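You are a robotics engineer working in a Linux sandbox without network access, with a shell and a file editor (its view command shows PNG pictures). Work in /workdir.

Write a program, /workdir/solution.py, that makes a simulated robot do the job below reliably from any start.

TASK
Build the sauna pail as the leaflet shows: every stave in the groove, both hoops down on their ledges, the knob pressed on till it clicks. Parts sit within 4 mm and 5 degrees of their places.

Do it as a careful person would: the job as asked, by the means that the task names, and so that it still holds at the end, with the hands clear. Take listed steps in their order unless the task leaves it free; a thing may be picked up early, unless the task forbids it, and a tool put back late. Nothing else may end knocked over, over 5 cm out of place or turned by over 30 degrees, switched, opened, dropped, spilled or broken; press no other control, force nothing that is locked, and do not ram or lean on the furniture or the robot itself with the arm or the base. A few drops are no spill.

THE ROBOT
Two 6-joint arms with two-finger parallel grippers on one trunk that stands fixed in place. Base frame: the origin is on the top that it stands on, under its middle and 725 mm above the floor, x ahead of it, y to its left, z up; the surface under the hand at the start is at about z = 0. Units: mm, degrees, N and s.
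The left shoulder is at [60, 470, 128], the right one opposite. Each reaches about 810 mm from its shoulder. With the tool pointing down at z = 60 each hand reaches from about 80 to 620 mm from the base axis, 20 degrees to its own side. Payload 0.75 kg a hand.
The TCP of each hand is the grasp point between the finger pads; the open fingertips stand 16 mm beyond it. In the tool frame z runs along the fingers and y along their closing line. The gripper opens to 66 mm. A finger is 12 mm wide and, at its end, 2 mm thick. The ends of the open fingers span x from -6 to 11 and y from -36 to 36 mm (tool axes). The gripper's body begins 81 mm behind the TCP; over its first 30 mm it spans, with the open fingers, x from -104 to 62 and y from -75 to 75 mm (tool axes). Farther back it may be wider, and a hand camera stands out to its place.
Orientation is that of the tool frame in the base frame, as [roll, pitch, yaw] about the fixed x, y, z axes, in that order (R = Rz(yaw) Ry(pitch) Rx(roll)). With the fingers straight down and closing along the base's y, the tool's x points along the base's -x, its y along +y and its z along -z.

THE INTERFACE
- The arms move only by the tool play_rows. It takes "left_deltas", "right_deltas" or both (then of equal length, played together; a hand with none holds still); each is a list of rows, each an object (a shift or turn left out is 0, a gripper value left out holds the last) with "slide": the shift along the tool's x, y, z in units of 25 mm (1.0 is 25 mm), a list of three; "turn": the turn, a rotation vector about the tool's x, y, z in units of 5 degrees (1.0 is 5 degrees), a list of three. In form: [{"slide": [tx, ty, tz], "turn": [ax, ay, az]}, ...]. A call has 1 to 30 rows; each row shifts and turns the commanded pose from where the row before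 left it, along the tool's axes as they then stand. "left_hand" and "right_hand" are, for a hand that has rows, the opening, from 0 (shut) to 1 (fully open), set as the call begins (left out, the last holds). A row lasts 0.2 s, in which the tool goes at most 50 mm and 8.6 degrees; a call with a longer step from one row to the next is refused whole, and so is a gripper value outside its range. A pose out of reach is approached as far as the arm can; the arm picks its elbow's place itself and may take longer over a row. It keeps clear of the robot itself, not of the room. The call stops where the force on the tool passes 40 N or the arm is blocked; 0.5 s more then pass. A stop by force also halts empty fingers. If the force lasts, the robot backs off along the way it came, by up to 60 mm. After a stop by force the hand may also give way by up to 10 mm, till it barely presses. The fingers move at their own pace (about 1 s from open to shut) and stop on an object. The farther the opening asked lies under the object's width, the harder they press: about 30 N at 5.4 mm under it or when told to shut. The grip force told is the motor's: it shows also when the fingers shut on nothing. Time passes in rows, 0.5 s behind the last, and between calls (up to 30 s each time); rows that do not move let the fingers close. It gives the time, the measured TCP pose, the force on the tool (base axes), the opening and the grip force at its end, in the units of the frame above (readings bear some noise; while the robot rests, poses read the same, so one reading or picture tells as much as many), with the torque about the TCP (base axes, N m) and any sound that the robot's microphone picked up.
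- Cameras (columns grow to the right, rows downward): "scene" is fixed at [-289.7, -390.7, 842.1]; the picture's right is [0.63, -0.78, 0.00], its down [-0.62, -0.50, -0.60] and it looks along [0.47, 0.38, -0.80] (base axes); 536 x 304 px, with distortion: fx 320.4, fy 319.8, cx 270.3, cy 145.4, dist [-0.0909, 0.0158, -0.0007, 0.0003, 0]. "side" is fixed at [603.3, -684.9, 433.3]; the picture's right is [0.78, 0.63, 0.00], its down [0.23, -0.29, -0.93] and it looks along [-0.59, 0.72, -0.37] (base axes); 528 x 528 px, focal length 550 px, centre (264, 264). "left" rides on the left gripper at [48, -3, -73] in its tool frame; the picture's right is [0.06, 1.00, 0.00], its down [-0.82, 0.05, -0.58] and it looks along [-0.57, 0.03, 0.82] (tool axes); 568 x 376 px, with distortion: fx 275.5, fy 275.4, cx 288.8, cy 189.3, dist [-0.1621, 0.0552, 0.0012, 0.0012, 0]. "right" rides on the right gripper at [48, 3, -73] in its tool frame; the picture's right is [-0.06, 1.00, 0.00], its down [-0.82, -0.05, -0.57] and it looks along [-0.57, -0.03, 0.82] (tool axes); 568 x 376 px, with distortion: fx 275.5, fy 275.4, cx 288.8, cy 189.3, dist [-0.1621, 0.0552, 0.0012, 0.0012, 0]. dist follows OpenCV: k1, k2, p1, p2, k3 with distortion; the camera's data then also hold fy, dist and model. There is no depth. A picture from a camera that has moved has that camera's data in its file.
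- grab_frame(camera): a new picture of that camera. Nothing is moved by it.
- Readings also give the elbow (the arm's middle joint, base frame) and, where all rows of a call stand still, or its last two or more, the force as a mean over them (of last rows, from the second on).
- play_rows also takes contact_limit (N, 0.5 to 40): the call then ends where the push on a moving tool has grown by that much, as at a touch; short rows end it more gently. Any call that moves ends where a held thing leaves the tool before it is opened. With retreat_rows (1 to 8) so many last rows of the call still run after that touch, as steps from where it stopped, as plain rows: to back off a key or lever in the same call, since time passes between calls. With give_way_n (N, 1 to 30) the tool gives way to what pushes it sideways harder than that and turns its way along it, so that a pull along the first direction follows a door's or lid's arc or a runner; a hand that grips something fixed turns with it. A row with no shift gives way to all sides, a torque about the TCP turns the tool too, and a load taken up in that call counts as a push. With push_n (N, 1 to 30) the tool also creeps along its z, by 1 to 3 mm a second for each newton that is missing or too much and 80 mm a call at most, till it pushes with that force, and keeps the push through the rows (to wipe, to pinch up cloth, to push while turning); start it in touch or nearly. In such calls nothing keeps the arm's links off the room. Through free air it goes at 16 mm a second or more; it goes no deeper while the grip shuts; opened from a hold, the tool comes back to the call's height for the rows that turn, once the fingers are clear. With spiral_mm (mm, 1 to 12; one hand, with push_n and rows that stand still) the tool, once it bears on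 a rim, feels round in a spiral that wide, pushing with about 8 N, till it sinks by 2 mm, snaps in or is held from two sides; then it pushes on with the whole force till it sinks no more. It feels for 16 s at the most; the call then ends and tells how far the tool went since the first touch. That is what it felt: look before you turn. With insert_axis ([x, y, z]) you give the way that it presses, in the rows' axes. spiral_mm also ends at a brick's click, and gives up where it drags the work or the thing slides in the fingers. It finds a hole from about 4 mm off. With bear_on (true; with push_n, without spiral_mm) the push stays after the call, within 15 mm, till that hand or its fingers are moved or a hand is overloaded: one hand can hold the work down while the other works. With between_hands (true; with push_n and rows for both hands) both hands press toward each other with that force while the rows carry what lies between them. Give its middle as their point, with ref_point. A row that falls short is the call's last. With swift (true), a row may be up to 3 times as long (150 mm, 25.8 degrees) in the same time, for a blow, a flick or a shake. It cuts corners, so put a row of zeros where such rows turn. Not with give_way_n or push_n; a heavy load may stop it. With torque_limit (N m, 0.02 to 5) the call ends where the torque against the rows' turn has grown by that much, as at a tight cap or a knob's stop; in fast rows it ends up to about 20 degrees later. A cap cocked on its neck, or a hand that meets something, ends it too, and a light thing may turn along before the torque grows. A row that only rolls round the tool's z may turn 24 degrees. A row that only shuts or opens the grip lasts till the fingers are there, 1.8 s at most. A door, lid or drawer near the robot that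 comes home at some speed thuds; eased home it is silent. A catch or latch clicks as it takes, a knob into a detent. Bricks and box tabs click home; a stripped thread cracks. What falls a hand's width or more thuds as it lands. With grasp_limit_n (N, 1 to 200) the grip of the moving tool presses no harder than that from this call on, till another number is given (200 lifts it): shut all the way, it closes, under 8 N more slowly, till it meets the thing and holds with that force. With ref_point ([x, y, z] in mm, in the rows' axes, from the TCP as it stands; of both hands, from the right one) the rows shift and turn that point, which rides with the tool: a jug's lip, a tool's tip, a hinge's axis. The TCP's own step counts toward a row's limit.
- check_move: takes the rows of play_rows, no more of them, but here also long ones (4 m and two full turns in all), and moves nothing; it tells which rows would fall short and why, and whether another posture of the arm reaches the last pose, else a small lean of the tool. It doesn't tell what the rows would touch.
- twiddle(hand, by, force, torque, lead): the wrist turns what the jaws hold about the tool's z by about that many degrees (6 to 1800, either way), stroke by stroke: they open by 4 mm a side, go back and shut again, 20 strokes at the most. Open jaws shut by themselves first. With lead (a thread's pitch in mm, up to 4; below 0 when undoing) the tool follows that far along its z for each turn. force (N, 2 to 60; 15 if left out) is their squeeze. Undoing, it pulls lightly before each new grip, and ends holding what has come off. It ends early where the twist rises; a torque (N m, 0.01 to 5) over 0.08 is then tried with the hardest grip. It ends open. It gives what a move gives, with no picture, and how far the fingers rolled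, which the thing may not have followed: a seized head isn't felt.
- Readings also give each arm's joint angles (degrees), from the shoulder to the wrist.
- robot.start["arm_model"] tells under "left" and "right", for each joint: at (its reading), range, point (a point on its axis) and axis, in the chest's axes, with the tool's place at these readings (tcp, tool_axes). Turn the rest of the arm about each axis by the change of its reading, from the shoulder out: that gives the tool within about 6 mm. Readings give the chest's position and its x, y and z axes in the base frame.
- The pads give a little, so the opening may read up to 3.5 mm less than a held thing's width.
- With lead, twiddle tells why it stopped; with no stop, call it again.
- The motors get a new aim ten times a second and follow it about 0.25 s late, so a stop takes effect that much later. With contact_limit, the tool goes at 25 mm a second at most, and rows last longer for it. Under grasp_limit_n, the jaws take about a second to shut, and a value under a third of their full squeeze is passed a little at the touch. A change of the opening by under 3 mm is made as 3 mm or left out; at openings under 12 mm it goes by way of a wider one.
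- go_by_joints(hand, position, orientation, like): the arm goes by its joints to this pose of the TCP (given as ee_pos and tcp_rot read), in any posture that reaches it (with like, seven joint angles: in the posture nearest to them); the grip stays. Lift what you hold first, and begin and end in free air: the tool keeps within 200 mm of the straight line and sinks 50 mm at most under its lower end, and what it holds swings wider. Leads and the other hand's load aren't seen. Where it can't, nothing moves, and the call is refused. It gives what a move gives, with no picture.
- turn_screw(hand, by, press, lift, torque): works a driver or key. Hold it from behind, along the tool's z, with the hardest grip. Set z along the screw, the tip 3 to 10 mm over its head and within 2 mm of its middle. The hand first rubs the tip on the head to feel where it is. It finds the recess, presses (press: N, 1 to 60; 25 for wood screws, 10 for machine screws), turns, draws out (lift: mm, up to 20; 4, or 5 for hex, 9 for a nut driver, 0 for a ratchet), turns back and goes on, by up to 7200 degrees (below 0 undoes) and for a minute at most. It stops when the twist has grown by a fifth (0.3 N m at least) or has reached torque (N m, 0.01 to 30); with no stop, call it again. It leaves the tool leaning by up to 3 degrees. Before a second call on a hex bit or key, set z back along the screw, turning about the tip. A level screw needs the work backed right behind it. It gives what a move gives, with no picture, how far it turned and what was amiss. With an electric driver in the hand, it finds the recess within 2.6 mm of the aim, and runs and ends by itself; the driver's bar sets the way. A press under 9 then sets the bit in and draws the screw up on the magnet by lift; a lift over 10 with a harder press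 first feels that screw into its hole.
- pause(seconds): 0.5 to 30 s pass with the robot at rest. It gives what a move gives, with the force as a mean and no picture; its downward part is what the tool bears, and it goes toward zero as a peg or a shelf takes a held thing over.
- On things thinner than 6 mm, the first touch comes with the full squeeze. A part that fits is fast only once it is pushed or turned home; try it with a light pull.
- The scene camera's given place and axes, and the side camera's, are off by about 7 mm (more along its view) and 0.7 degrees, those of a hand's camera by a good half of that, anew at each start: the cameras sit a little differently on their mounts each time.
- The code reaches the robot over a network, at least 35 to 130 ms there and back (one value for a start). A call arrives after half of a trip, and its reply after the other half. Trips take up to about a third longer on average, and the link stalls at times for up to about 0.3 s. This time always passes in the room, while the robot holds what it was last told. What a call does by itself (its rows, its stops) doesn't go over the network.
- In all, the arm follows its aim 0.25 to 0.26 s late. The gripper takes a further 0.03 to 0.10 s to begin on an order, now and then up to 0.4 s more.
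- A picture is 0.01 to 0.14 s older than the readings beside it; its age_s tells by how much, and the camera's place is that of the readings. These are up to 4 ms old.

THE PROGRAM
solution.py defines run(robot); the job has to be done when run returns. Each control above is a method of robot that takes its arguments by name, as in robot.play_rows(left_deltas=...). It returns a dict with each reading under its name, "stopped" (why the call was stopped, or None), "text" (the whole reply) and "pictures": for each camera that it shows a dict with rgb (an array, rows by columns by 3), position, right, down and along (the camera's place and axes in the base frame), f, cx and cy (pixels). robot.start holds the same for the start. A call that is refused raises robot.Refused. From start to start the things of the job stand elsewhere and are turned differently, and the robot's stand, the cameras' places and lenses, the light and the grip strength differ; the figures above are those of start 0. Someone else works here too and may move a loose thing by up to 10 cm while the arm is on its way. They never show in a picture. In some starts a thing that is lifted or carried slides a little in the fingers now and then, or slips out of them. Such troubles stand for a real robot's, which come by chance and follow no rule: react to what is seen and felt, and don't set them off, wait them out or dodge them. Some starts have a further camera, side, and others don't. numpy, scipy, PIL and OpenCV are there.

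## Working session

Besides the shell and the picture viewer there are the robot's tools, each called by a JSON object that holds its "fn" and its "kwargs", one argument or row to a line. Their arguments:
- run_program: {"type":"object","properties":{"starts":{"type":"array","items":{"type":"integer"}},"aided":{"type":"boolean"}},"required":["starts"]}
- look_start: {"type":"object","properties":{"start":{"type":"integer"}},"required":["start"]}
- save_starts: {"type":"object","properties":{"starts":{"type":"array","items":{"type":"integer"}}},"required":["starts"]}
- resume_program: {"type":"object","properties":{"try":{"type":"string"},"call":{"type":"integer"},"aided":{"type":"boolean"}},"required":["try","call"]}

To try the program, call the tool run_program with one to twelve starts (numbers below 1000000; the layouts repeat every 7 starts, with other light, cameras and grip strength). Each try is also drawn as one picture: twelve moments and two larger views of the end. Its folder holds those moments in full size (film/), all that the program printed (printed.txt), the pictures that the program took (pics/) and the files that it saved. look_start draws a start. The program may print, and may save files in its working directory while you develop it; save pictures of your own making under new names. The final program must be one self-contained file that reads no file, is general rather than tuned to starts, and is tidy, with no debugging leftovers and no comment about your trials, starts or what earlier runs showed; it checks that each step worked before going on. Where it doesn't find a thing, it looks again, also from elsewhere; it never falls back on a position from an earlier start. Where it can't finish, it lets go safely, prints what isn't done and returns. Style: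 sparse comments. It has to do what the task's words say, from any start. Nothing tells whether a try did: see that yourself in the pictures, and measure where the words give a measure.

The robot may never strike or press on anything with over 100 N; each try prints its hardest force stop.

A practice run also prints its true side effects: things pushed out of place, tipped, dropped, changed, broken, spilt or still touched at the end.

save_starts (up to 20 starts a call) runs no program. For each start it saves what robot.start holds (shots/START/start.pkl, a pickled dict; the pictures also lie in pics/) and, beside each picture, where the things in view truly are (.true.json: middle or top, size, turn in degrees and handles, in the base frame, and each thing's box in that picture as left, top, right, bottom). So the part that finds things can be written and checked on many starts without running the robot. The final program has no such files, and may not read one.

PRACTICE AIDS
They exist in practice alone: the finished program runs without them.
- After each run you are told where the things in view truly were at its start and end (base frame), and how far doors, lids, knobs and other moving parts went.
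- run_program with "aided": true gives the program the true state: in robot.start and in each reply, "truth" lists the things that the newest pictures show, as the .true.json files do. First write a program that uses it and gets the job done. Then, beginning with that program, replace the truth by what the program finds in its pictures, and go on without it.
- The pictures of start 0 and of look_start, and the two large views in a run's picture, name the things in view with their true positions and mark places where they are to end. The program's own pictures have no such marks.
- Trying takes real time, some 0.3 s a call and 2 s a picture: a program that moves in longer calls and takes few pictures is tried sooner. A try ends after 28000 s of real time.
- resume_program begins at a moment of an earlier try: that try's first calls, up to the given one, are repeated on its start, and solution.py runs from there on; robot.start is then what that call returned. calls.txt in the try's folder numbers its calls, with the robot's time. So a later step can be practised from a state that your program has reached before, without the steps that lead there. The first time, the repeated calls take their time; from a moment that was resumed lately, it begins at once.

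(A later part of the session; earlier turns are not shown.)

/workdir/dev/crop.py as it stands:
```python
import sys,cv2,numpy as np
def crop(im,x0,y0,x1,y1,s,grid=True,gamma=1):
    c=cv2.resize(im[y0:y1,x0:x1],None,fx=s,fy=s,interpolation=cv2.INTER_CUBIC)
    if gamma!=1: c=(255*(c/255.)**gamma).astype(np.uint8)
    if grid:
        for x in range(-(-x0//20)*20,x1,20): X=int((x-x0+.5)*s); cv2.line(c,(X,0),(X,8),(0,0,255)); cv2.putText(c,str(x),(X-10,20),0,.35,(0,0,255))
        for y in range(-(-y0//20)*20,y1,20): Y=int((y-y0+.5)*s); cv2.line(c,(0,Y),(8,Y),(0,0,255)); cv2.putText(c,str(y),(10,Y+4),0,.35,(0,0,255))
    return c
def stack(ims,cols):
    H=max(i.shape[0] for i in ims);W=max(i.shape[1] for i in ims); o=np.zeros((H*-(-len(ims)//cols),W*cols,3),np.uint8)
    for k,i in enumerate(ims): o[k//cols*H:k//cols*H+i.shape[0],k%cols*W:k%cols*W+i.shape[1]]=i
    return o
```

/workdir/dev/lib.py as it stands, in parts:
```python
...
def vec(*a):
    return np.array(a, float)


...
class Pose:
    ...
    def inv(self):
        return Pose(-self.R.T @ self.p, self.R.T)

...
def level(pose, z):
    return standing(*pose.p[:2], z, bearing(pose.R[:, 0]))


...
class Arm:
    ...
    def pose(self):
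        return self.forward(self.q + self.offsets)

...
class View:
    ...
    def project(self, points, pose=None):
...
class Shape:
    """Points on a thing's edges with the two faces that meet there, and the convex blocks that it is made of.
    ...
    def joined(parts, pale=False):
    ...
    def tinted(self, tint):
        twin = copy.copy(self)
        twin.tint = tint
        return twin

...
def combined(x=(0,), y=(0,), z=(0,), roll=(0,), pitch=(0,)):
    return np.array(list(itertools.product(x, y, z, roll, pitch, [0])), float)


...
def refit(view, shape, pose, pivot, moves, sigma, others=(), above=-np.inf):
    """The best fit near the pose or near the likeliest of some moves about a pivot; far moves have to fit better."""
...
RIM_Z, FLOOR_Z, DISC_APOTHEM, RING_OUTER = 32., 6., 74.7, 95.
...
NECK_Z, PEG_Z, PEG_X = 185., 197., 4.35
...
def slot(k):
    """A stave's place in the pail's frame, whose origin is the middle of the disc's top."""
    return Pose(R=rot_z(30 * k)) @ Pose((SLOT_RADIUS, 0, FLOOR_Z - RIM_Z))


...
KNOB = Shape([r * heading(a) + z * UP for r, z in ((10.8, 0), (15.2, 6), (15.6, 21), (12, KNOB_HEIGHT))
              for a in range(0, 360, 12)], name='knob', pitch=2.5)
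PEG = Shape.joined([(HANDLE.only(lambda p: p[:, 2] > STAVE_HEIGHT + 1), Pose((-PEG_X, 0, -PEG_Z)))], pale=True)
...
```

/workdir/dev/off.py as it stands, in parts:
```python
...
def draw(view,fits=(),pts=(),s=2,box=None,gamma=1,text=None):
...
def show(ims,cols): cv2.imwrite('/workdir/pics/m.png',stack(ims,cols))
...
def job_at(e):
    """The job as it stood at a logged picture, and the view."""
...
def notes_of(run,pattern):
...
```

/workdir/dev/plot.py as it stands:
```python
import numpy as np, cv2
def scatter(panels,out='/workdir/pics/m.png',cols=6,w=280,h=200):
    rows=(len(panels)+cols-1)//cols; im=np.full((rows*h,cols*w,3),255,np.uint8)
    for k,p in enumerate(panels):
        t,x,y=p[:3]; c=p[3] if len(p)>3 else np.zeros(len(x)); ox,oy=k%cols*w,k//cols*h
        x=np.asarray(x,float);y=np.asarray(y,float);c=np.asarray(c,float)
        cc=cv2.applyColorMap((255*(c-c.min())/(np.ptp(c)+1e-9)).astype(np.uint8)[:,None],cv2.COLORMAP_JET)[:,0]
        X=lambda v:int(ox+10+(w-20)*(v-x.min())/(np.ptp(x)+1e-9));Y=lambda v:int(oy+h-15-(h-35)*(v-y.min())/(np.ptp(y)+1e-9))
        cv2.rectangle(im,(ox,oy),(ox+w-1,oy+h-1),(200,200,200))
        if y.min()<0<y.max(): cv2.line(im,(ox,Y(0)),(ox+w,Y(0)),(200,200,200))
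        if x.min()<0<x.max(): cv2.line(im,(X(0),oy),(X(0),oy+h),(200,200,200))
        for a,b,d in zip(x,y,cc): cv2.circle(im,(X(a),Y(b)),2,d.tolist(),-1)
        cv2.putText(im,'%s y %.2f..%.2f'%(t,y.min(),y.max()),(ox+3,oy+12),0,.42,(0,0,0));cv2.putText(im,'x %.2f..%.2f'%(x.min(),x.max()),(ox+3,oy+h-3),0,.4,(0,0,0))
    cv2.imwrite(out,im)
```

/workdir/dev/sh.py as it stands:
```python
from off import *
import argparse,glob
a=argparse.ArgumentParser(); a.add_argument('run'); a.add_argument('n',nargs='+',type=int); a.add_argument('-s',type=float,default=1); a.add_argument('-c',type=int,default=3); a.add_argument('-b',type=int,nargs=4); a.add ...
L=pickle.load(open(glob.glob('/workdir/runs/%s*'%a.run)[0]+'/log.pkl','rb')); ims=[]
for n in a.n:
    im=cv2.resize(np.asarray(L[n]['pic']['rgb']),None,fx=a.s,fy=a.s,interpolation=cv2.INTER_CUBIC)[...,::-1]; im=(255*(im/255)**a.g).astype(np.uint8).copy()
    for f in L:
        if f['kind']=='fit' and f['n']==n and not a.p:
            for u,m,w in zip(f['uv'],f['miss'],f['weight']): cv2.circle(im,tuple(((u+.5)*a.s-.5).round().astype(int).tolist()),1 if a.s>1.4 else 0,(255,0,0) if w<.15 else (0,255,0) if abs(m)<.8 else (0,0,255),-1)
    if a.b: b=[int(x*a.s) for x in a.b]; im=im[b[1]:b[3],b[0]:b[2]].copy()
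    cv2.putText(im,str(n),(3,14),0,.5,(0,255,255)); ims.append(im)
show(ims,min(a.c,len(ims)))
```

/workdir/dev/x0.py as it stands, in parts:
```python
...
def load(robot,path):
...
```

{"fn": "run_program", "kwargs": {
  "starts": [21,22,23,24,25,26,27,28,29,30],
  "aided": true
}}

```text
start 21: the program ran to its end; ended at 868 s after 513 calls; force stops 0; side effects: none; picture: runs/037_start21/film.png
truly, at the start (base frame, mm): pail bottom middle [186.0, 13.0, 16.0], turned -77.0 degrees; handle stave middle [258.0, 278.0, 111.0], turned -101.0 degrees; stave middle [249.0, 229.0, 76.0], turned -101.0 degrees; stave middle [239.0, 180.0, 76.0], turned -101.0 degrees; stave middle [199.0, 289.0, 76.0], turned -101.0 degrees; stave middle [190.0, 240.0, 76.0], turned -101.0 degrees; stave middle [180.0, 191.0, 76.0], turned -101.0 degrees; stave middle [247.0, -223.0, 76.0], turned -97.0 degrees; stave middle [241.0, -272.0, 76.0], turned -97.0 degrees; stave middle [235.0, -322.0, 76.0], turned -97.0 degrees; stave middle [188.0, -215.0, 76.0], turned -97.0 degrees; stave middle [182.0, -265.0, 76.0], turned -97.0 degrees; stave middle [175.0, -314.0, 76.0], turned -97.0 degrees; copper hoop middle [38.0, 254.0, 9.0], turned -89.0 degrees; black hoop middle [23.0, -251.0, 9.0], turned -84.0 degrees; grip knob middle [18.0, -95.0, 14.0], turned -94.0 degrees
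truly, at the end (base frame, mm): pail bottom middle [242.0, -2.0, 16.0], turned -74.0 degrees; handle stave middle [322.0, 21.0, 105.0], turned 16.0 degrees; stave middle [183.0, 57.0, 70.0], turned 135.0 degrees; stave middle [162.0, 19.0, 70.0], turned 165.0 degrees; stave middle [219.0, 78.0, 70.0], turned 105.0 degrees; stave middle [263.0, 79.0, 70.0], turned 76.0 degrees; stave middle [300.0, 57.0, 70.0], turned 46.0 degrees; stave middle [322.0, -22.0, 70.0], turned -14.0 degrees; stave middle [302.0, -59.0, 70.0], turned -44.0 degrees; stave middle [265.0, -81.0, 70.0], turned -74.0 degrees; stave middle [222.0, -82.0, 70.0], turned -104.0 degrees; stave middle [184.0, -62.0, 70.0], turned -134.0 degrees; stave middle [162.0, -25.0, 70.0], turned -165.0 degrees; copper hoop middle [242.0, -1.0, 73.0], turned -7.0 degrees; black hoop middle [242.0, -2.0, 113.0], turned -134.0 degrees; grip knob middle [318.0, 20.0, 205.0], turned 166.0 degrees
The pail is built.

start 22: the program ran to its end; ended at 1326 s after 773 calls; force stops 0; side effects: none; picture: runs/037_start22/film.png
truly, at the start (base frame, mm): pail bottom middle [207.0, -26.0, 16.0], turned -95.0 degrees; handle stave middle [319.0, 233.0, 111.0], turned -106.0 degrees; stave middle [306.0, 185.0, 76.0], turned -106.0 degrees; stave middle [292.0, 137.0, 76.0], turned -106.0 degrees; stave middle [261.0, 249.0, 76.0], turned -106.0 degrees; stave middle [248.0, 201.0, 76.0], turned -106.0 degrees; stave middle [234.0, 153.0, 76.0], turned -106.0 degrees; stave middle [323.0, -232.0, 76.0], turned -93.0 degrees; stave middle [321.0, -282.0, 76.0], turned -93.0 degrees; stave middle [319.0, -332.0, 76.0], turned -93.0 degrees; stave middle [263.0, -229.0, 76.0], turned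 -93.0 degrees; stave middle [261.0, -279.0, 76.0], turned -93.0 degrees; stave middle [259.0, -329.0, 76.0], turned -93.0 degrees; copper hoop middle [73.0, 193.0, 9.0], turned -90.0 degrees; black hoop middle [71.0, -279.0, 9.0], turned -100.0 degrees; grip knob middle [67.0, -137.0, 14.0], turned -73.0 degrees
truly, at the end (base frame, mm): pail bottom middle [243.0, -17.0, 16.0], turned -74.0 degrees; handle stave middle [322.0, 7.0, 105.0], turned 17.0 degrees; stave middle [183.0, 41.0, 70.0], turned 136.0 degrees; stave middle [162.0, 3.0, 70.0], turned 166.0 degrees; stave middle [221.0, 62.0, 70.0], turned 106.0 degrees; stave middle [264.0, 64.0, 70.0], turned 76.0 degrees; stave middle [301.0, 43.0, 70.0], turned 46.0 degrees; stave middle [323.0, -36.0, 70.0], turned -14.0 degrees; stave middle [303.0, -74.0, 70.0], turned -44.0 degrees; stave middle [267.0, -96.0, 70.0], turned -73.0 degrees; stave middle [224.0, -97.0, 70.0], turned -104.0 degrees; stave middle [186.0, -78.0, 70.0], turned -133.0 degrees; stave middle [164.0, -42.0, 70.0], turned -164.0 degrees; copper hoop middle [243.0, -16.0, 73.0], turned -2.0 degrees; black hoop middle [243.0, -16.0, 113.0], turned 173.0 degrees; grip knob middle [67.0, -151.0, 14.0], turned -71.0 degrees
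Trying again, as the knob does not go on the peg.
Trying again, as the knob does not go on the peg.
Trying again, as the knob does not go on the peg.
Stopped, as the knob does not go on the peg. Not done: the knob.

start 23: the program ran to its end; ended at 846 s after 506 calls; force stops 0; side effects: none; picture: runs/037_start23/film.png
truly, at the start (base frame, mm): pail bottom middle [218.0, -51.0, 16.0], turned -94.0 degrees; handle stave middle [312.0, 208.0, 111.0], turned -97.0 degrees; stave middle [306.0, 159.0, 76.0], turned -97.0 degrees; stave middle [300.0, 109.0, 76.0], turned -97.0 degrees; stave middle [253.0, 216.0, 76.0], turned -97.0 degrees; stave middle [247.0, 166.0, 76.0], turned -97.0 degrees; stave middle [241.0, 116.0, 76.0], turned -97.0 degrees; stave middle [310.0, -255.0, 76.0], turned -99.0 degrees; stave middle [302.0, -304.0, 76.0], turned -99.0 degrees; stave middle [295.0, -354.0, 76.0], turned -99.0 degrees; stave middle [250.0, -246.0, 76.0], turned -99.0 degrees; stave middle [243.0, -295.0, 76.0], turned -99.0 degrees; stave middle [235.0, -344.0, 76.0], turned -99.0 degrees; copper hoop middle [81.0, 200.0, 9.0], turned -100.0 degrees; black hoop middle [78.0, -279.0, 9.0], turned -80.0 degrees; grip knob middle [32.0, -126.0, 14.0], turned -89.0 degrees
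truly, at the end (base frame, mm): pail bottom middle [231.0, -42.0, 16.0], turned -74.0 degrees; handle stave middle [310.0, -18.0, 105.0], turned 17.0 degrees; stave middle [170.0, 14.0, 70.0], turned 136.0 degrees; stave middle [150.0, -23.0, 70.0], turned 166.0 degrees; stave middle [207.0, 37.0, 70.0], turned 107.0 degrees; stave middle [250.0, 39.0, 70.0], turned 76.0 degrees; stave middle [288.0, 19.0, 70.0], turned 47.0 degrees; stave middle [312.0, -61.0, 70.0], turned -14.0 degrees; stave middle [292.0, -99.0, 70.0], turned -44.0 degrees; stave middle [255.0, -120.0, 70.0], turned -74.0 degrees; stave middle [212.0, -122.0, 70.0], turned -104.0 degrees; stave middle [173.0, -102.0, 70.0], turned -133.0 degrees; stave middle [151.0, -65.0, 70.0], turned -164.0 degrees; copper hoop middle [231.0, -43.0, 73.0], turned -12.0 degrees; black hoop middle [231.0, -43.0, 113.0], turned -171.0 degrees; grip knob middle [306.0, -19.0, 205.0], turned -179.0 degrees
The pail is built.

start 24: the program ran to its end; ended at 878 s after 527 calls; force stops 0; side effects: none; picture: runs/037_start24/film.png
truly, at the start (base frame, mm): pail bottom middle [203.0, -39.0, 16.0], turned -99.0 degrees; handle stave middle [320.0, 242.0, 111.0], turned -91.0 degrees; stave middle [320.0, 192.0, 76.0], turned -91.0 degrees; stave middle [319.0, 142.0, 76.0], turned -91.0 degrees; stave middle [260.0, 243.0, 76.0], turned -91.0 degrees; stave middle [260.0, 193.0, 76.0], turned -91.0 degrees; stave middle [259.0, 143.0, 76.0], turned -91.0 degrees; stave middle [310.0, -261.0, 76.0], turned -107.0 degrees; stave middle [296.0, -309.0, 76.0], turned -107.0 degrees; stave middle [282.0, -357.0, 76.0], turned -107.0 degrees; stave middle [253.0, -244.0, 76.0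], turned -107.0 degrees; stave middle [238.0, -292.0, 76.0], turned -107.0 degrees; stave middle [224.0, -340.0, 76.0], turned -107.0 degrees; copper hoop middle [82.0, 199.0, 9.0], turned -104.0 degrees; black hoop middle [62.0, -266.0, 9.0], turned -90.0 degrees; grip knob middle [-1.0, -117.0, 14.0], turned -90.0 degrees
truly, at the end (base frame, mm): pail bottom middle [240.0, -11.0, 16.0], turned -72.0 degrees; handle stave middle [318.0, 15.0, 105.0], turned 18.0 degrees; stave middle [178.0, 44.0, 70.0], turned 138.0 degrees; stave middle [158.0, 6.0, 70.0], turned 168.0 degrees; stave middle [214.0, 68.0, 70.0], turned 108.0 degrees; stave middle [257.0, 70.0, 70.0], turned 78.0 degrees; stave middle [295.0, 50.0, 70.0], turned 48.0 degrees; stave middle [321.0, -28.0, 70.0], turned -11.0 degrees; stave middle [302.0, -66.0, 70.0], turned -42.0 degrees; stave middle [265.0, -89.0, 70.0], turned -72.0 degrees; stave middle [222.0, -91.0, 70.0], turned -102.0 degrees; stave middle [183.0, -72.0, 70.0], turned -132.0 degrees; stave middle [160.0, -36.0, 70.0], turned -162.0 degrees; copper hoop middle [240.0, -12.0, 73.0], turned -15.0 degrees; black hoop middle [240.0, -11.0, 113.0], turned -179.0 degrees; grip knob middle [315.0, 14.0, 205.0], turned 159.0 degrees
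The pail is built.

start 25: the program ran to its end; ended at 870 s after 520 calls; force stops 0; side effects: none; picture: runs/037_start25/film.png
truly, at the start (base frame, mm): pail bottom middle [219.0, -53.0, 16.0], turned -90.0 degrees; handle stave middle [301.0, 198.0, 111.0], turned -95.0 degrees; stave middle [297.0, 148.0, 76.0], turned -95.0 degrees; stave middle [293.0, 98.0, 76.0], turned -95.0 degrees; stave middle [241.0, 203.0, 76.0], turned -95.0 degrees; stave middle [237.0, 153.0, 76.0], turned -95.0 degrees; stave middle [233.0, 103.0, 76.0], turned -95.0 degrees; stave middle [300.0, -250.0, 76.0], turned -88.0 degrees; stave middle [302.0, -300.0, 76.0], turned -88.0 degrees; stave middle [304.0, -350.0, 76.0], turned -88.0 degrees; stave middle [240.0, -252.0, 76.0], turned -88.0 degrees; stave middle [242.0, -302.0, 76.0], turned -88.0 degrees; stave middle [244.0, -352.0, 76.0], turned -88.0 degrees; copper hoop middle [85.0, 207.0, 9.0], turned -94.0 degrees; black hoop middle [86.0, -271.0, 9.0], turned -91.0 degrees; grip knob middle [5.0, -121.0, 14.0], turned -112.0 degrees
truly, at the end (base frame, mm): pail bottom middle [234.0, -51.0, 16.0], turned -78.0 degrees; handle stave middle [315.0, -33.0, 105.0], turned 12.0 degrees; stave middle [179.0, 11.0, 70.0], turned 131.0 degrees; stave middle [155.0, -25.0, 70.0], turned 162.0 degrees; stave middle [217.0, 30.0, 70.0], turned 102.0 degrees; stave middle [260.0, 28.0, 70.0], turned 72.0 degrees; stave middle [296.0, 5.0, 70.0], turned 42.0 degrees; stave middle [253.0, -131.0, 70.0], turned -78.0 degrees; stave middle [290.0, -112.0, 70.0], turned -48.0 degrees; stave middle [313.0, -76.0, 70.0], turned -17.0 degrees; stave middle [153.0, -68.0, 70.0], turned -168.0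 degrees; stave middle [174.0, -108.0, 70.0], turned -138.0 degrees; stave middle [210.0, -130.0, 70.0], turned -108.0 degrees; copper hoop middle [234.0, -51.0, 73.0], turned -6.0 degrees; black hoop middle [234.0, -52.0, 113.0], turned -180.0 degrees; grip knob middle [312.0, -34.0, 205.0], turned 153.0 degrees
The pail is built.

start 26: the program ran to its end; ended at 891 s after 522 calls; force stops 0; side effects: none; picture: runs/037_start26/film.png
truly, at the start (base frame, mm): pail bottom middle [212.0, -37.0, 16.0], turned -86.0 degrees; handle stave middle [311.0, 251.0, 111.0], turned -105.0 degrees; stave middle [298.0, 202.0, 76.0], turned -105.0 degrees; stave middle [285.0, 154.0, 76.0], turned -105.0 degrees; stave middle [253.0, 266.0, 76.0], turned -105.0 degrees; stave middle [240.0, 218.0, 76.0], turned -105.0 degrees; stave middle [227.0, 170.0, 76.0], turned -105.0 degrees; stave middle [288.0, -264.0, 76.0], turned -91.0 degrees; stave middle [287.0, -314.0, 76.0], turned -91.0 degrees; stave middle [286.0, -364.0, 76.0], turned -91.0 degrees; stave middle [228.0, -262.0, 76.0], turned -91.0 degrees; stave middle [227.0, -312.0, 76.0], turned -91.0 degrees; stave middle [226.0, -362.0, 76.0], turned -91.0 degrees; copper hoop middle [72.0, 201.0, 9.0], turned -92.0 degrees; black hoop middle [71.0, -277.0, 9.0], turned -93.0 degrees; grip knob middle [3.0, -134.0, 14.0], turned -85.0 degrees
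truly, at the end (base frame, mm): pail bottom middle [232.0, -8.0, 16.0], turned -74.0 degrees; handle stave middle [311.0, 16.0, 105.0], turned 17.0 degrees; stave middle [151.0, 11.0, 70.0], turned 166.0 degrees; stave middle [172.0, 49.0, 70.0], turned 136.0 degrees; stave middle [208.0, 71.0, 70.0], turned 107.0 degrees; stave middle [251.0, 73.0, 70.0], turned 77.0 degrees; stave middle [289.0, 52.0, 70.0], turned 47.0 degrees; stave middle [313.0, -27.0, 70.0], turned -13.0 degrees; stave middle [293.0, -64.0, 70.0], turned -44.0 degrees; stave middle [257.0, -87.0, 70.0], turned -74.0 degrees; stave middle [212.0, -88.0, 70.0], turned -104.0 degrees; stave middle [175.0, -68.0, 70.0], turned -133.0 degrees; stave middle [152.0, -32.0, 70.0], turned -163.0 degrees; copper hoop middle [232.0, -8.0, 73.0], turned -4.0 degrees; black hoop middle [232.0, -8.0, 113.0], turned 177.0 degrees; grip knob middle [308.0, 15.0, 205.0], turned 171.0 degrees
The pail is built.

start 27: the program ran to its end; ended at 1316 s after 764 calls; force stops 0; side effects: none; picture: runs/037_start27/film.png
truly, at the start (base frame, mm): pail bottom middle [162.0, -15.0, 16.0], turned -88.0 degrees; handle stave middle [264.0, 226.0, 111.0], turned -95.0 degrees; stave middle [260.0, 176.0, 76.0], turned -95.0 degrees; stave middle [256.0, 126.0, 76.0], turned -95.0 degrees; stave middle [204.0, 231.0, 76.0], turned -95.0 degrees; stave middle [200.0, 181.0, 76.0], turned -95.0 degrees; stave middle [196.0, 131.0, 76.0], turned -95.0 degrees; stave middle [238.0, -197.0, 76.0], turned -91.0 degrees; stave middle [238.0, -247.0, 76.0], turned -91.0 degrees; stave middle [237.0, -297.0, 76.0], turned -91.0 degrees; stave middle [178.0, -197.0, 76.0], turned -91.0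 degrees; stave middle [178.0, -247.0, 76.0], turned -91.0 degrees; stave middle [177.0, -297.0, 76.0], turned -91.0 degrees; copper hoop middle [23.0, 238.0, 9.0], turned -97.0 degrees; black hoop middle [23.0, -262.0, 9.0], turned -93.0 degrees; grip knob middle [30.0, -118.0, 14.0], turned -83.0 degrees
truly, at the end (base frame, mm): pail bottom middle [231.0, -26.0, 16.0], turned -75.0 degrees; handle stave middle [310.0, -1.0, 105.0], turned 17.0 degrees; stave middle [171.0, 32.0, 70.0], turned 136.0 degrees; stave middle [150.0, -5.0, 70.0], turned 166.0 degrees; stave middle [208.0, 54.0, 70.0], turned 106.0 degrees; stave middle [250.0, 55.0, 70.0], turned 77.0 degrees; stave middle [287.0, 35.0, 70.0], turned 47.0 degrees; stave middle [254.0, -106.0, 70.0], turned -74.0 degrees; stave middle [291.0, -83.0, 70.0], turned -45.0 degrees; stave middle [311.0, -46.0, 70.0], turned -15.0 degrees; stave middle [151.0, -49.0, 70.0], turned -164.0 degrees; stave middle [174.0, -86.0, 70.0], turned -134.0 degrees; stave middle [211.0, -107.0, 70.0], turned -104.0 degrees; copper hoop middle [231.0, -26.0, 73.0], turned -46.0 degrees; black hoop middle [231.0, -26.0, 113.0], turned 180.0 degrees; grip knob middle [36.0, -126.0, 14.0], turned -78.0 degrees
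Trying again, as the knob does not go on the peg.
Trying again, as the knob does not go on the peg.
Trying again, as the knob does not go on the peg.
Stopped, as the knob does not go on the peg. Not done: the knob.

start 28: the program ran to its end; ended at 943 s after 565 calls; force stops 0; side effects: none; picture: runs/037_start28/film.png
truly, at the start (base frame, mm): pail bottom middle [186.0, 13.0, 16.0], turned -77.0 degrees; handle stave middle [258.0, 278.0, 111.0], turned -101.0 degrees; stave middle [249.0, 229.0, 76.0], turned -101.0 degrees; stave middle [239.0, 180.0, 76.0], turned -101.0 degrees; stave middle [199.0, 289.0, 76.0], turned -101.0 degrees; stave middle [190.0, 240.0, 76.0], turned -101.0 degrees; stave middle [180.0, 191.0, 76.0], turned -101.0 degrees; stave middle [247.0, -223.0, 76.0], turned -97.0 degrees; stave middle [241.0, -272.0, 76.0], turned -97.0 degrees; stave middle [235.0, -322.0, 76.0], turned -97.0 degrees; stave middle [188.0, -215.0, 76.0], turned -97.0 degrees; stave middle [182.0, -265.0, 76.0], turned -97.0 degrees; stave middle [175.0, -314.0, 76.0], turned -97.0 degrees; copper hoop middle [38.0, 254.0, 9.0], turned -89.0 degrees; black hoop middle [23.0, -251.0, 9.0], turned -84.0 degrees; grip knob middle [18.0, -95.0, 14.0], turned -94.0 degrees
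truly, at the end (base frame, mm): pail bottom middle [237.0, 5.0, 16.0], turned -74.0 degrees; handle stave middle [317.0, 27.0, 105.0], turned 16.0 degrees; stave middle [177.0, 62.0, 70.0], turned 136.0 degrees; stave middle [157.0, 25.0, 70.0], turned 166.0 degrees; stave middle [215.0, 84.0, 70.0], turned 106.0 degrees; stave middle [257.0, 85.0, 70.0], turned 76.0 degrees; stave middle [295.0, 64.0, 70.0], turned 46.0 degrees; stave middle [318.0, -15.0, 70.0], turned -14.0 degrees; stave middle [297.0, -53.0, 70.0], turned -44.0 degrees; stave middle [259.0, -74.0, 70.0], turned -74.0 degrees; stave middle [216.0, -75.0, 70.0], turned -105.0 degrees; stave middle [179.0, -54.0, 70.0], turned -134.0 degrees; stave middle [157.0, -18.0, 70.0], turned -164.0 degrees; copper hoop middle [238.0, 4.0, 73.0], turned -9.0 degrees; black hoop middle [237.0, 4.0, 113.0], turned -135.0 degrees; grip knob middle [314.0, 26.0, 205.0], turned 170.0 degrees
The pail is built.

start 29: the program ran to its end; ended at 771 s after 451 calls; force stops 3, the hardest at 54 N; side effects: none; picture: runs/037_start29/film.png
truly, at the start (base frame, mm): pail bottom middle [207.0, -26.0, 16.0], turned -95.0 degrees; handle stave middle [319.0, 233.0, 111.0], turned -106.0 degrees; stave middle [306.0, 185.0, 76.0], turned -106.0 degrees; stave middle [292.0, 137.0, 76.0], turned -106.0 degrees; stave middle [261.0, 249.0, 76.0], turned -106.0 degrees; stave middle [248.0, 201.0, 76.0], turned -106.0 degrees; stave middle [234.0, 153.0, 76.0], turned -106.0 degrees; stave middle [323.0, -232.0, 76.0], turned -93.0 degrees; stave middle [321.0, -282.0, 76.0], turned -93.0 degrees; stave middle [319.0, -332.0, 76.0], turned -93.0 degrees; stave middle [263.0, -229.0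, 76.0], turned -93.0 degrees; stave middle [261.0, -279.0, 76.0], turned -93.0 degrees; stave middle [259.0, -329.0, 76.0], turned -93.0 degrees; copper hoop middle [73.0, 193.0, 9.0], turned -90.0 degrees; black hoop middle [71.0, -279.0, 9.0], turned -100.0 degrees; grip knob middle [67.0, -137.0, 14.0], turned -73.0 degrees
truly, at the end (base frame, mm): pail bottom middle [239.0, -14.0, 16.0], turned -74.0 degrees; handle stave middle [319.0, 11.0, 105.0], turned 17.0 degrees; stave middle [179.0, 43.0, 70.0], turned 136.0 degrees; stave middle [158.0, 6.0, 70.0], turned 166.0 degrees; stave middle [215.0, 66.0, 70.0], turned 108.0 degrees; stave middle [258.0, 67.0, 70.0], turned 77.0 degrees; stave middle [296.0, 47.0, 70.0], turned 47.0 degrees; stave middle [321.0, -32.0, 70.0], turned -12.0 degrees; stave middle [299.0, -71.0, 70.0], turned -43.0 degrees; stave middle [263.0, -94.0, 70.0], turned -73.0 degrees; stave middle [220.0, -95.0, 70.0], turned -103.0 degrees; stave middle [183.0, -75.0, 70.0], turned -133.0 degrees; stave middle [160.0, -38.0, 70.0], turned -164.0 degrees; copper hoop middle [144.0, 142.0, 26.0], turned -89.0 degrees; black hoop middle [71.0, -279.0, 9.0], turned -100.0 degrees; grip knob middle [67.0, -137.0, 14.0], turned -73.0 degrees
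Trying again, as the copper hoop is not where it was.
Trying again, as the copper hoop slipped out of the left hand.
Trying again, as the copper hoop slipped out of the left hand.
Stopped, as the copper hoop was not found. Not done: the copper hoop, the black hoop, the knob.

start 30: the program ran to its end; ended at 880 s after 515 calls; force stops 0; side effects: none; picture: runs/037_start30/film.png
truly, at the start (base frame, mm): pail bottom middle [218.0, -51.0, 16.0], turned -94.0 degrees; handle stave middle [312.0, 208.0, 111.0], turned -97.0 degrees; stave middle [306.0, 159.0, 76.0], turned -97.0 degrees; stave middle [300.0, 109.0, 76.0], turned -97.0 degrees; stave middle [253.0, 216.0, 76.0], turned -97.0 degrees; stave middle [247.0, 166.0, 76.0], turned -97.0 degrees; stave middle [241.0, 116.0, 76.0], turned -97.0 degrees; stave middle [310.0, -255.0, 76.0], turned -99.0 degrees; stave middle [302.0, -304.0, 76.0], turned -99.0 degrees; stave middle [295.0, -353.0, 76.0], turned -99.0 degrees; stave middle [250.0, -246.0, 76.0], turned -99.0 degrees; stave middle [243.0, -295.0, 76.0], turned -99.0 degrees; stave middle [235.0, -344.0, 76.0], turned -99.0 degrees; copper hoop middle [81.0, 200.0, 9.0], turned -100.0 degrees; black hoop middle [78.0, -279.0, 9.0], turned -80.0 degrees; grip knob middle [32.0, -126.0, 14.0], turned -89.0 degrees
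truly, at the end (base frame, mm): pail bottom middle [232.0, -42.0, 16.0], turned -74.0 degrees; handle stave middle [311.0, -19.0, 105.0], turned 16.0 degrees; stave middle [172.0, 16.0, 70.0], turned 135.0 degrees; stave middle [152.0, -21.0, 70.0], turned 165.0 degrees; stave middle [210.0, 38.0, 70.0], turned 105.0 degrees; stave middle [253.0, 39.0, 70.0], turned 76.0 degrees; stave middle [290.0, 18.0, 70.0], turned 46.0 degrees; stave middle [312.0, -62.0, 70.0], turned -14.0 degrees; stave middle [292.0, -99.0, 70.0], turned -44.0 degrees; stave middle [255.0, -121.0, 70.0], turned -74.0 degrees; stave middle [211.0, -121.0, 70.0], turned -104.0 degrees; stave middle [174.0, -101.0, 70.0], turned -134.0 degrees; stave middle [152.0, -64.0, 70.0], turned -163.0 degrees; copper hoop middle [232.0, -41.0, 73.0], turned -13.0 degrees; black hoop middle [232.0, -42.0, 113.0], turned -172.0 degrees; grip knob middle [307.0, -20.0, 205.0], turned -179.0 degrees
Trying again, as the copper hoop is not where it was.
The pail is built.
```

```bash
cd /workdir/dev; python3 rep.py 037
```

```text
# 037_start21 | The pail is built.
   2 drags | 4:t10 [0.82 y0 z-14] | hoop s1 e-7.2 on.88 on.92 z64 t1 | hoop !lim s1 e-2.4 on.96 on.84 z102 t1 | knob d4 snap
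# 037_start22 | Stopped, as the knob does not go on the peg. Not done: the knob.
   3 drags | 4:t10 [0.53 y1 z0] | 5:t20 [0.53 y1 z-0] | 7:t10 P0.53/39 | 8:t10 d0 P0.47/34 | hoop s-2 e-1.4 on.68 on.90 z64 t1 | hoop s4 W0.63/112 W0.66/131 e-2.5 on.91 on.88 z102 t1 | knob d-0 d-1 d-1 d-0 d-0 d-1 <the knob does not go on the peg> | knob d-0 d-1 d-1 d-0 d-1 d-1 <the knob does not go on the peg> | knob d-1 d-1 d-0 d-0 d-0 d-0 <the knob does not go on the peg> | knob d-1 d-1 d-1 d-0 d-1 d-0 <the knob does not go on the peg> <the knob does not go on the peg>
# 037_start23 | The pail is built.
   2 drags | 0:t12 [0.61 y-0 z4] | hoop s1 e-0.8 on.81 on.68 z63 t1 | hoop s-0 W0.63/114 e-1.6 on.94 on.81 z103 t1 | knob d5 snap
# 037_start24 | The pail is built.
   4 drags | 5:t22 [0.52 y1 z0] | 8:t10 P0.52/34 | hoop s0 e-2.3 on.86 on.78 z64 t1 | hoop s-0 e-4.7 on.95 on.89 z103 t1 | knob d5 snap
# 037_start25 | The pail is built.
   !! path beyond limits [ 54.49  18.25  11.23   0.25  78.6  -37.2 ] [ 64.52  51.97  73.96  2 ; 2 drags | 0:t14 !lim !lim | hoop s-0 e-4.6 on.74 on.74 z64 t1 | hoop s0 e-3.3 on.97 on.87 z102 t1 | knob d6 snap
# 037_start26 | The pail is built.
   3 drags | 6:t16 P0.49/18 | hoop s0 e-3.7 on.67 on.80 z64 t0 | hoop s-1 e-4.5 on.93 on.88 z103 t1 | knob d7 snap
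# 037_start27 | Stopped, as the knob does not go on the peg. Not done: the knob.
   !! path beyond limits [ 63.    37.31  24.85  -0.03 116.07  62.89] [ 63.56  40.88  28.19  - ; 3 drags | 5:t26 [0.54 y1 z-0] | 6:t10 [0.89 y-2 z-4] | hoop !lim s-0 e-7.5 on.86 on.75 z63 t0 | hoop s-0 e-2.4 on.93 on.79 z103 t0 | knob d-0 d-0 d-0 d-0 d-0 d-0 <the knob does not go on the peg> | knob d-0 d-0 d-0 d-0 d-0 d-0 <the knob does not go on the peg> | knob d-0 d-0 d-0 d-0 d-0 d-0 <the knob does not go on the peg> | knob d-0 d-0 d-0 d-0 d-0 d-0 <the knob does not go on the peg> <the knob does not go on the peg>
# 037_start28 | The pail is built.
   2 drags | 1:t12 [0.64 y1 z4] [0.84 y4 z1] | 3:t10 [0.84 y5 z5] [0.48 y-2 z-2] [0.52 y-1 z0] d1 | 8:t10 P0.50/18 | hoop s1 e-3.9 on.73 on.89 z82 t13 | ease on.79 on.78 z64 t0 | hoop !lim s1 e-5.1 on.95 on.82 z102 t1 | knob d0 d6 snap
# 037_start29 | Stopped, as the copper hoop was not found. Not done: the copper hoop, the black hoop, the knob.
   2 drags | 5:t22 [0.48 y0 z-0] | hoop N0.03 <the copper hoop is not where it was> | hoop !stop s1 !left <the copper hoop slipped out of the left hand> on.30 | hoop N0.35 !stop !stop s4 !left <the copper hoop slipped out of the left hand> on.29 <the copper hoop was not found> <the copper hoop was not found>
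# 037_start30 | The pail is built.
   2 drags | 8:t10 P0.47/34 | hoop N0.01 <the copper hoop is not where it was> | hoop s1 e-1.3 on.69 on.88 z64 t1 | hoop s-1 e-1.9 on.83 on.80 z102 t2 | knob d5 snap
```

```bash
cd /workdir/dev; for s in 22 27; do awk '/== knob/,/TROUBLE/' ../runs/037_start$s/notes.txt | grep -v "inch" | cut -c1-170 | head -20; done; for s in 21 24 28; do awk '/== knob/,/depth/' ../runs/037_start$s/notes.txt | grep "peg\|  knob\|==" | cut -c1-170; done
```

```text
== knob 28 right -45.00 28.00 2.76 38.87
   pic 1140 right call 489
   near 0.83 53 [-1.62 -0.44 -0.89] +- [0.26 0.25 0.3 ]
   width 29.40
   pic 1157 right call 497
   knob 0.67 38 [-1.56  2.48  0.73] [ 0.7   0.19 -0.  ] +- [0.18 0.17 0.14]
   peg 0.32 35 [0.38 2.97 0.72] +- [0.44 0.43 0.79] rel [-0.48 -4.24 35.13]
   pic 1163 right call 499
   knob 0.67 38 [-0.23  0.31 -0.14] [ 0.16  0.05 -0.  ] +- [0.17 0.17 0.13]
   peg 0.23 30 [-4.41 -1.49  0.06] +- [0.4  0.3  0.72] rel [ 3.07  0.69 15.74]
   depth -0.46
   pic 1181 right call 507
   knob 0.70 40 [-0.02  0.04 -0.01] [ 0.05  0.01 -0.  ] +- [0.16 0.16 0.13]
   peg 0.23 32 [-4.11 -1.27  0.06] +- [0.4  0.32 0.67] rel [ 2.25 -0.13 14.15]
   depth -0.54
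   pic 1199 right call 515
   knob 0.70 40 [0.02 0.02 0.  ] [ 0.09 -0.02 -0.  ] +- [0.16 0.16 0.13]
   peg 0.24 33 [-3.97 -1.24 -0.2 ] +- [0.39 0.31 0.66] rel [ 2.06  0.17 14.37]
   depth -0.53
   pic 1217 right call 523
== knob 38 right -30.00 38.00 2.62 15.19
   pic 1120 right call 481
   near 0.85 58 [-0.81 -0.52 -0.31] +- [0.29 0.21 0.29]
   width 29.60
   pic 1139 right call 490
   knob 0.84 42 [-1.98  1.21  1.93] [ 0.2   0.21 -0.  ] +- [0.22 0.15 0.09]
   peg 0.31 29 [-0.48  2.01  2.28] +- [0.49 0.43 0.7 ] rel [ 0.12 -3.04 34.33]
   pic 1145 right call 492
   knob 0.86 42 [ 0.05  0.04 -0.04] [ 0.01 -0.13 -0.  ] +- [0.23 0.16 0.1 ]
   peg 0.17 23 [-6.51 -3.72  3.68] +- [0.43 0.34 0.58] rel [ 5.8   3.24 11.39]
   depth -0.37
   pic 1163 right call 500
   knob 0.86 43 [ 0.01 -0.    0.04] [ 0.02  0.14 -0.  ] +- [0.21 0.14 0.09]
   peg 0.25 34 [-2.41  0.35  3.85] +- [0.5  0.5  0.57] rel [ 2.69 -2.67  8.97]
   depth -0.25
   pic 1181 right call 508
   knob 0.84 43 [-0.07  0.03  0.  ] [ 0.06  0.08 -0.  ] +- [0.22 0.15 0.09]
   peg 0.14 19 [-2.36  0.32  3.73] +- [0.58 0.59 0.65] rel [ 2.21 -2.58  7.83]
   depth -0.34
   pic 1199 right call 516
== knob 56.97 right -25.00 52.00 2.39 8.76
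   knob 0.61 25 [1.01 1.08 1.84] [0.88 0.66 0.  ] +- [0.29 0.15 0.13]
   peg 0.54 57 [ 1.53  3.69 -0.7 ] +- [0.45 0.36 0.38] rel [-1.98 -7.99 24.75]
   knob 0.70 28 [-2.97  1.07  0.08] [-0.2  -0.59 -0.  ] +- [0.25 0.14 0.11]
   peg 0.64 86 [ 1.09  0.95 -0.78] +- [0.33 0.24 0.28] rel [-0.48 -0.26 13.83]
== knob 73.92 right -15.00 54.00 1.87 5.65
   knob 0.75 30 [-0.54  0.72  0.25] [-0.19 -0.17  0.  ] +- [0.22 0.1  0.11]
   peg 0.47 37 [ 0.81  0.94 -0.43] +- [0.5  0.37 0.47] rel [-1.66 -1.29 24.14]
   knob 0.72 29 [ 0.09  0.04 -0.03] [ 0.03 -0.51  0.  ] +- [0.22 0.1  0.11]
   peg 0.60 65 [ 1.3   0.93 -0.69] +- [0.35 0.26 0.26] rel [-1.15 -3.12 15.69]
== knob 56.97 right -25.00 52.00 2.17 8.76
   knob 0.71 29 [-1.08  1.69  0.75] [ 0.02 -0.49  0.  ] +- [0.27 0.16 0.13]
   peg 0.56 51 [ 1.69  2.88 -0.12] +- [0.51 0.41 0.46] rel [ 0.13 -4.16 25.49]
   knob 0.65 24 [-2.61  0.23 -0.55] [-0.41  1.42  0.  ] +- [0.62 0.2  0.15]
   peg 0.43 50 [1.22 1.36 0.63] +- [0.44 0.35 0.32] rel [-0.96  0.07 15.59]
```

```bash
cd /workdir/dev; python3 sh.py 037_start22 1157 1163 -c 2 -s 3 -b 170 0 410 240; cp ../pics/m.png ../pics/m1.png; python3 sh.py 037_start27 1139 1145 -c 2 -s 3 -b 170 0 410 240; python3 - <<'E'
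import cv2,numpy as np
cv2.imwrite('/workdir/pics/m.png',np.vstack([cv2.imread('/workdir/pics/m1.png'),cv2.imread('/workdir/pics/m.png')]))
E
```

```text
(no output)
```

View /workdir/pics/m.png

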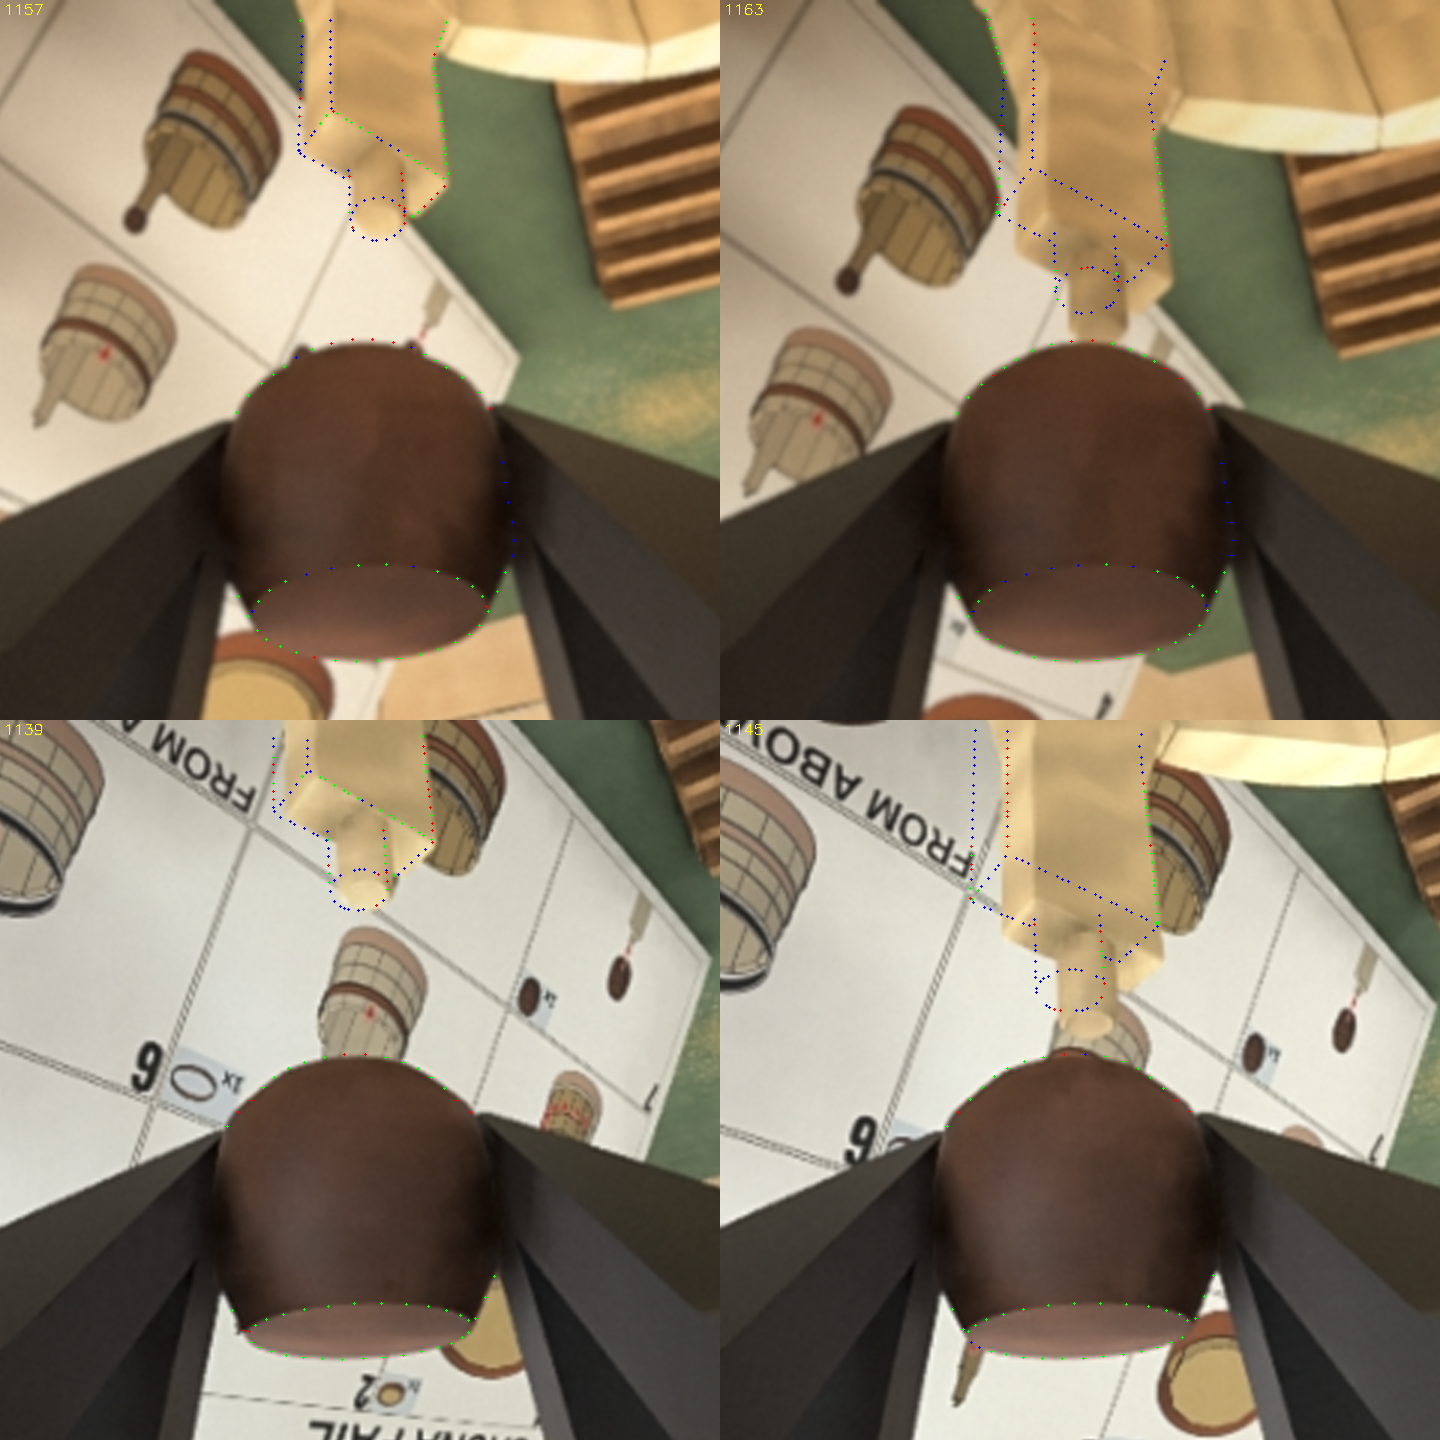

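```bash
cd /workdir/dev; cat > m1.py <<'E'
from off import *
cases=[]
for run in ('033','035','037'):
  last=None;c=0
  for s,k,n,L,l in notes_of(run,'^   peg'):
    c=c+1 if s==last else 0; last=s
    if c<2: cases.append(dict(s=s,n=n,e=L[n],l=l,fits=[x for x in L if x['kind']=='fit' and x['n']==n]))
pickle.dump(cases,open('/tmp/peg.pkl','wb')); print(len(cases))
E
python3 m1.py; cat > m2.py <<'E'
from off import *
C=pickle.load(open('/tmp/peg.pkl','rb'))
PU=Shape.joined([(PEG,Pose())]); PT=PU.tinted(vec(.7,0,-.7))
moves=combined(range(-7,8),range(-7,8),(-3,0,3)); ims=[]
for c in C:
    J,arm,v=job_at(c['e']); arm.load.pose=arm.pose.inv()@Pose(*c['fits'][0]['pose'])@Pose((0,0,-14)); peg=level(J.pail,RIM_Z)@slot(0)@Pose((PEG_X,0,PEG_Z)); out=[]
    for sh in (PU,PT):
        f=refit(v,sh,peg,vec(0,0,0),moves,(3,3,1,.4,.4,1.2),[(KNOB,arm.held)]); out.append('%.2f/%3d %s'%(f.share,f.count,np.array2string((peg.inv()@f.pose).p,formatter={'float':lambda x:'%4.1f'%x})))
        if sh is PU: u=v.project(f.pose.p); ims.append(draw(v,[f],s=2,box=(np.clip(u[0]-50,0,468),0,np.clip(u[0]-50,0,468)+100,130),text=c['s']))
    print('%2s'%c['s'],c['l'].split()[1],*out)
show(ims,9)
E
python3 m2.py
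```

```text
32
 4 0.62 0.75/ 74 [ 2.1  2.3 -0.7] 0.90/ 56 [ 2.2  2.4 -0.8]
 4 0.54 0.73/ 82 [ 3.1  2.8 -1.4] 0.89/ 64 [ 2.4  2.3 -0.7]
 5 0.54 0.66/ 71 [ 0.3  0.8  0.0] 0.88/ 58 [ 0.7  1.1 -0.2]
 5 0.51 0.58/ 73 [ 0.4  0.7  0.3] 0.93/ 74 [ 0.3  0.7  0.5]
 6 0.59 0.77/ 85 [ 1.2  2.6 -1.4] 0.79/ 56 [ 2.5  3.7 -2.8]
 6 0.58 0.81/108 [ 1.3  3.0 -1.1] 0.78/ 66 [ 2.7  4.1 -2.5]
11 0.61 0.71/ 75 [ 0.9  0.9 -0.6] 0.87/ 61 [ 1.5  1.5 -1.0]
11 0.63 0.74/103 [ 2.5  2.5 -0.9] 0.86/ 79 [ 1.9  2.1 -0.8]
12 0.67 0.77/ 84 [ 1.3  2.5  0.1] 0.94/ 64 [ 1.7  2.8 -0.1]
12 0.64 0.73/ 94 [ 1.5  2.9 -0.0] 0.94/ 76 [ 1.5  2.8  0.1]
 8 0.54 0.69/ 68 [ 1.8  0.8 -1.0] 0.89/ 55 [ 1.7  0.6 -0.9]
 8 0.61 0.71/ 84 [ 1.8  1.0 -0.8] 0.84/ 63 [ 1.7  0.9 -0.6]
 9 0.46 0.65/ 59 [ 2.2 -2.0 -1.6] 0.84/ 48 [ 1.8 -2.3 -1.1]
 9 0.63 0.67/ 76 [ 2.3 -1.7 -1.5] 0.89/ 65 [ 1.9 -2.1 -1.1]
21 0.54 0.73/ 78 [ 1.9  4.0 -0.9] 0.76/ 52 [ 2.4  4.6 -1.1]
21 0.64 0.69/ 94 [ 2.2  4.3 -0.8] 0.84/ 73 [ 2.0  4.3 -0.6]
22 0.32 0.78/ 82 [ 1.2  4.2 -1.0] 0.88/ 58 [ 1.2  4.2 -0.9]
22 0.23 0.74/ 96 [ 1.1  4.6 -1.2] 0.86/ 65 [ 1.0  4.6 -0.9]
23 0.80 0.83/ 91 [ 2.1  3.8 -1.0] 0.88/ 60 [ 2.1  3.8 -0.9]
23 0.75 0.79/104 [ 2.3  4.0 -0.6] 0.93/ 77 [ 2.5  4.1 -0.8]
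24 0.47 0.76/ 58 [ 2.2  2.0 -1.6] 0.85/ 45 [ 2.4  2.1 -1.6]
24 0.60 0.69/ 76 [ 2.2  1.9 -1.2] 0.87/ 60 [ 2.1  1.9 -0.9]
25 0.66 0.72/ 72 [ 1.3  2.0 -0.8] 0.81/ 51 [ 1.9  2.4 -1.2]
25 0.58 0.69/ 87 [ 1.3  1.9 -0.6] 0.88/ 73 [ 1.2  1.9 -0.4]
26 0.56 0.70/ 67 [ 0.4 -1.3 -1.2] 0.90/ 54 [ 1.1 -1.0 -1.7]
26 0.64 0.74/ 89 [ 1.0 -1.0 -1.1] 0.89/ 67 [ 0.9 -1.1 -1.0]
27 0.31 0.79/ 73 [ 1.3  5.0 -0.5] 0.79/ 45 [ 1.4  5.1 -0.6]
27 0.17 0.75/100 [ 1.3  5.5 -0.7] 0.79/ 69 [ 1.4  5.6 -0.7]
28 0.56 0.75/ 68 [ 2.1  3.2 -0.4] 0.78/ 45 [ 3.5  4.3 -1.3]
28 0.43 0.62/ 70 [ 2.9  4.2 -0.6] 0.80/ 57 [ 3.8  4.9 -1.1]
30 0.69 0.80/ 95 [ 3.8  3.6 -1.8] 0.95/ 71 [ 4.2  3.8 -2.1]
30 0.75 0.77/108 [ 3.4  3.3 -1.0] 0.94/ 84 [ 2.9  3.1 -0.6]
```

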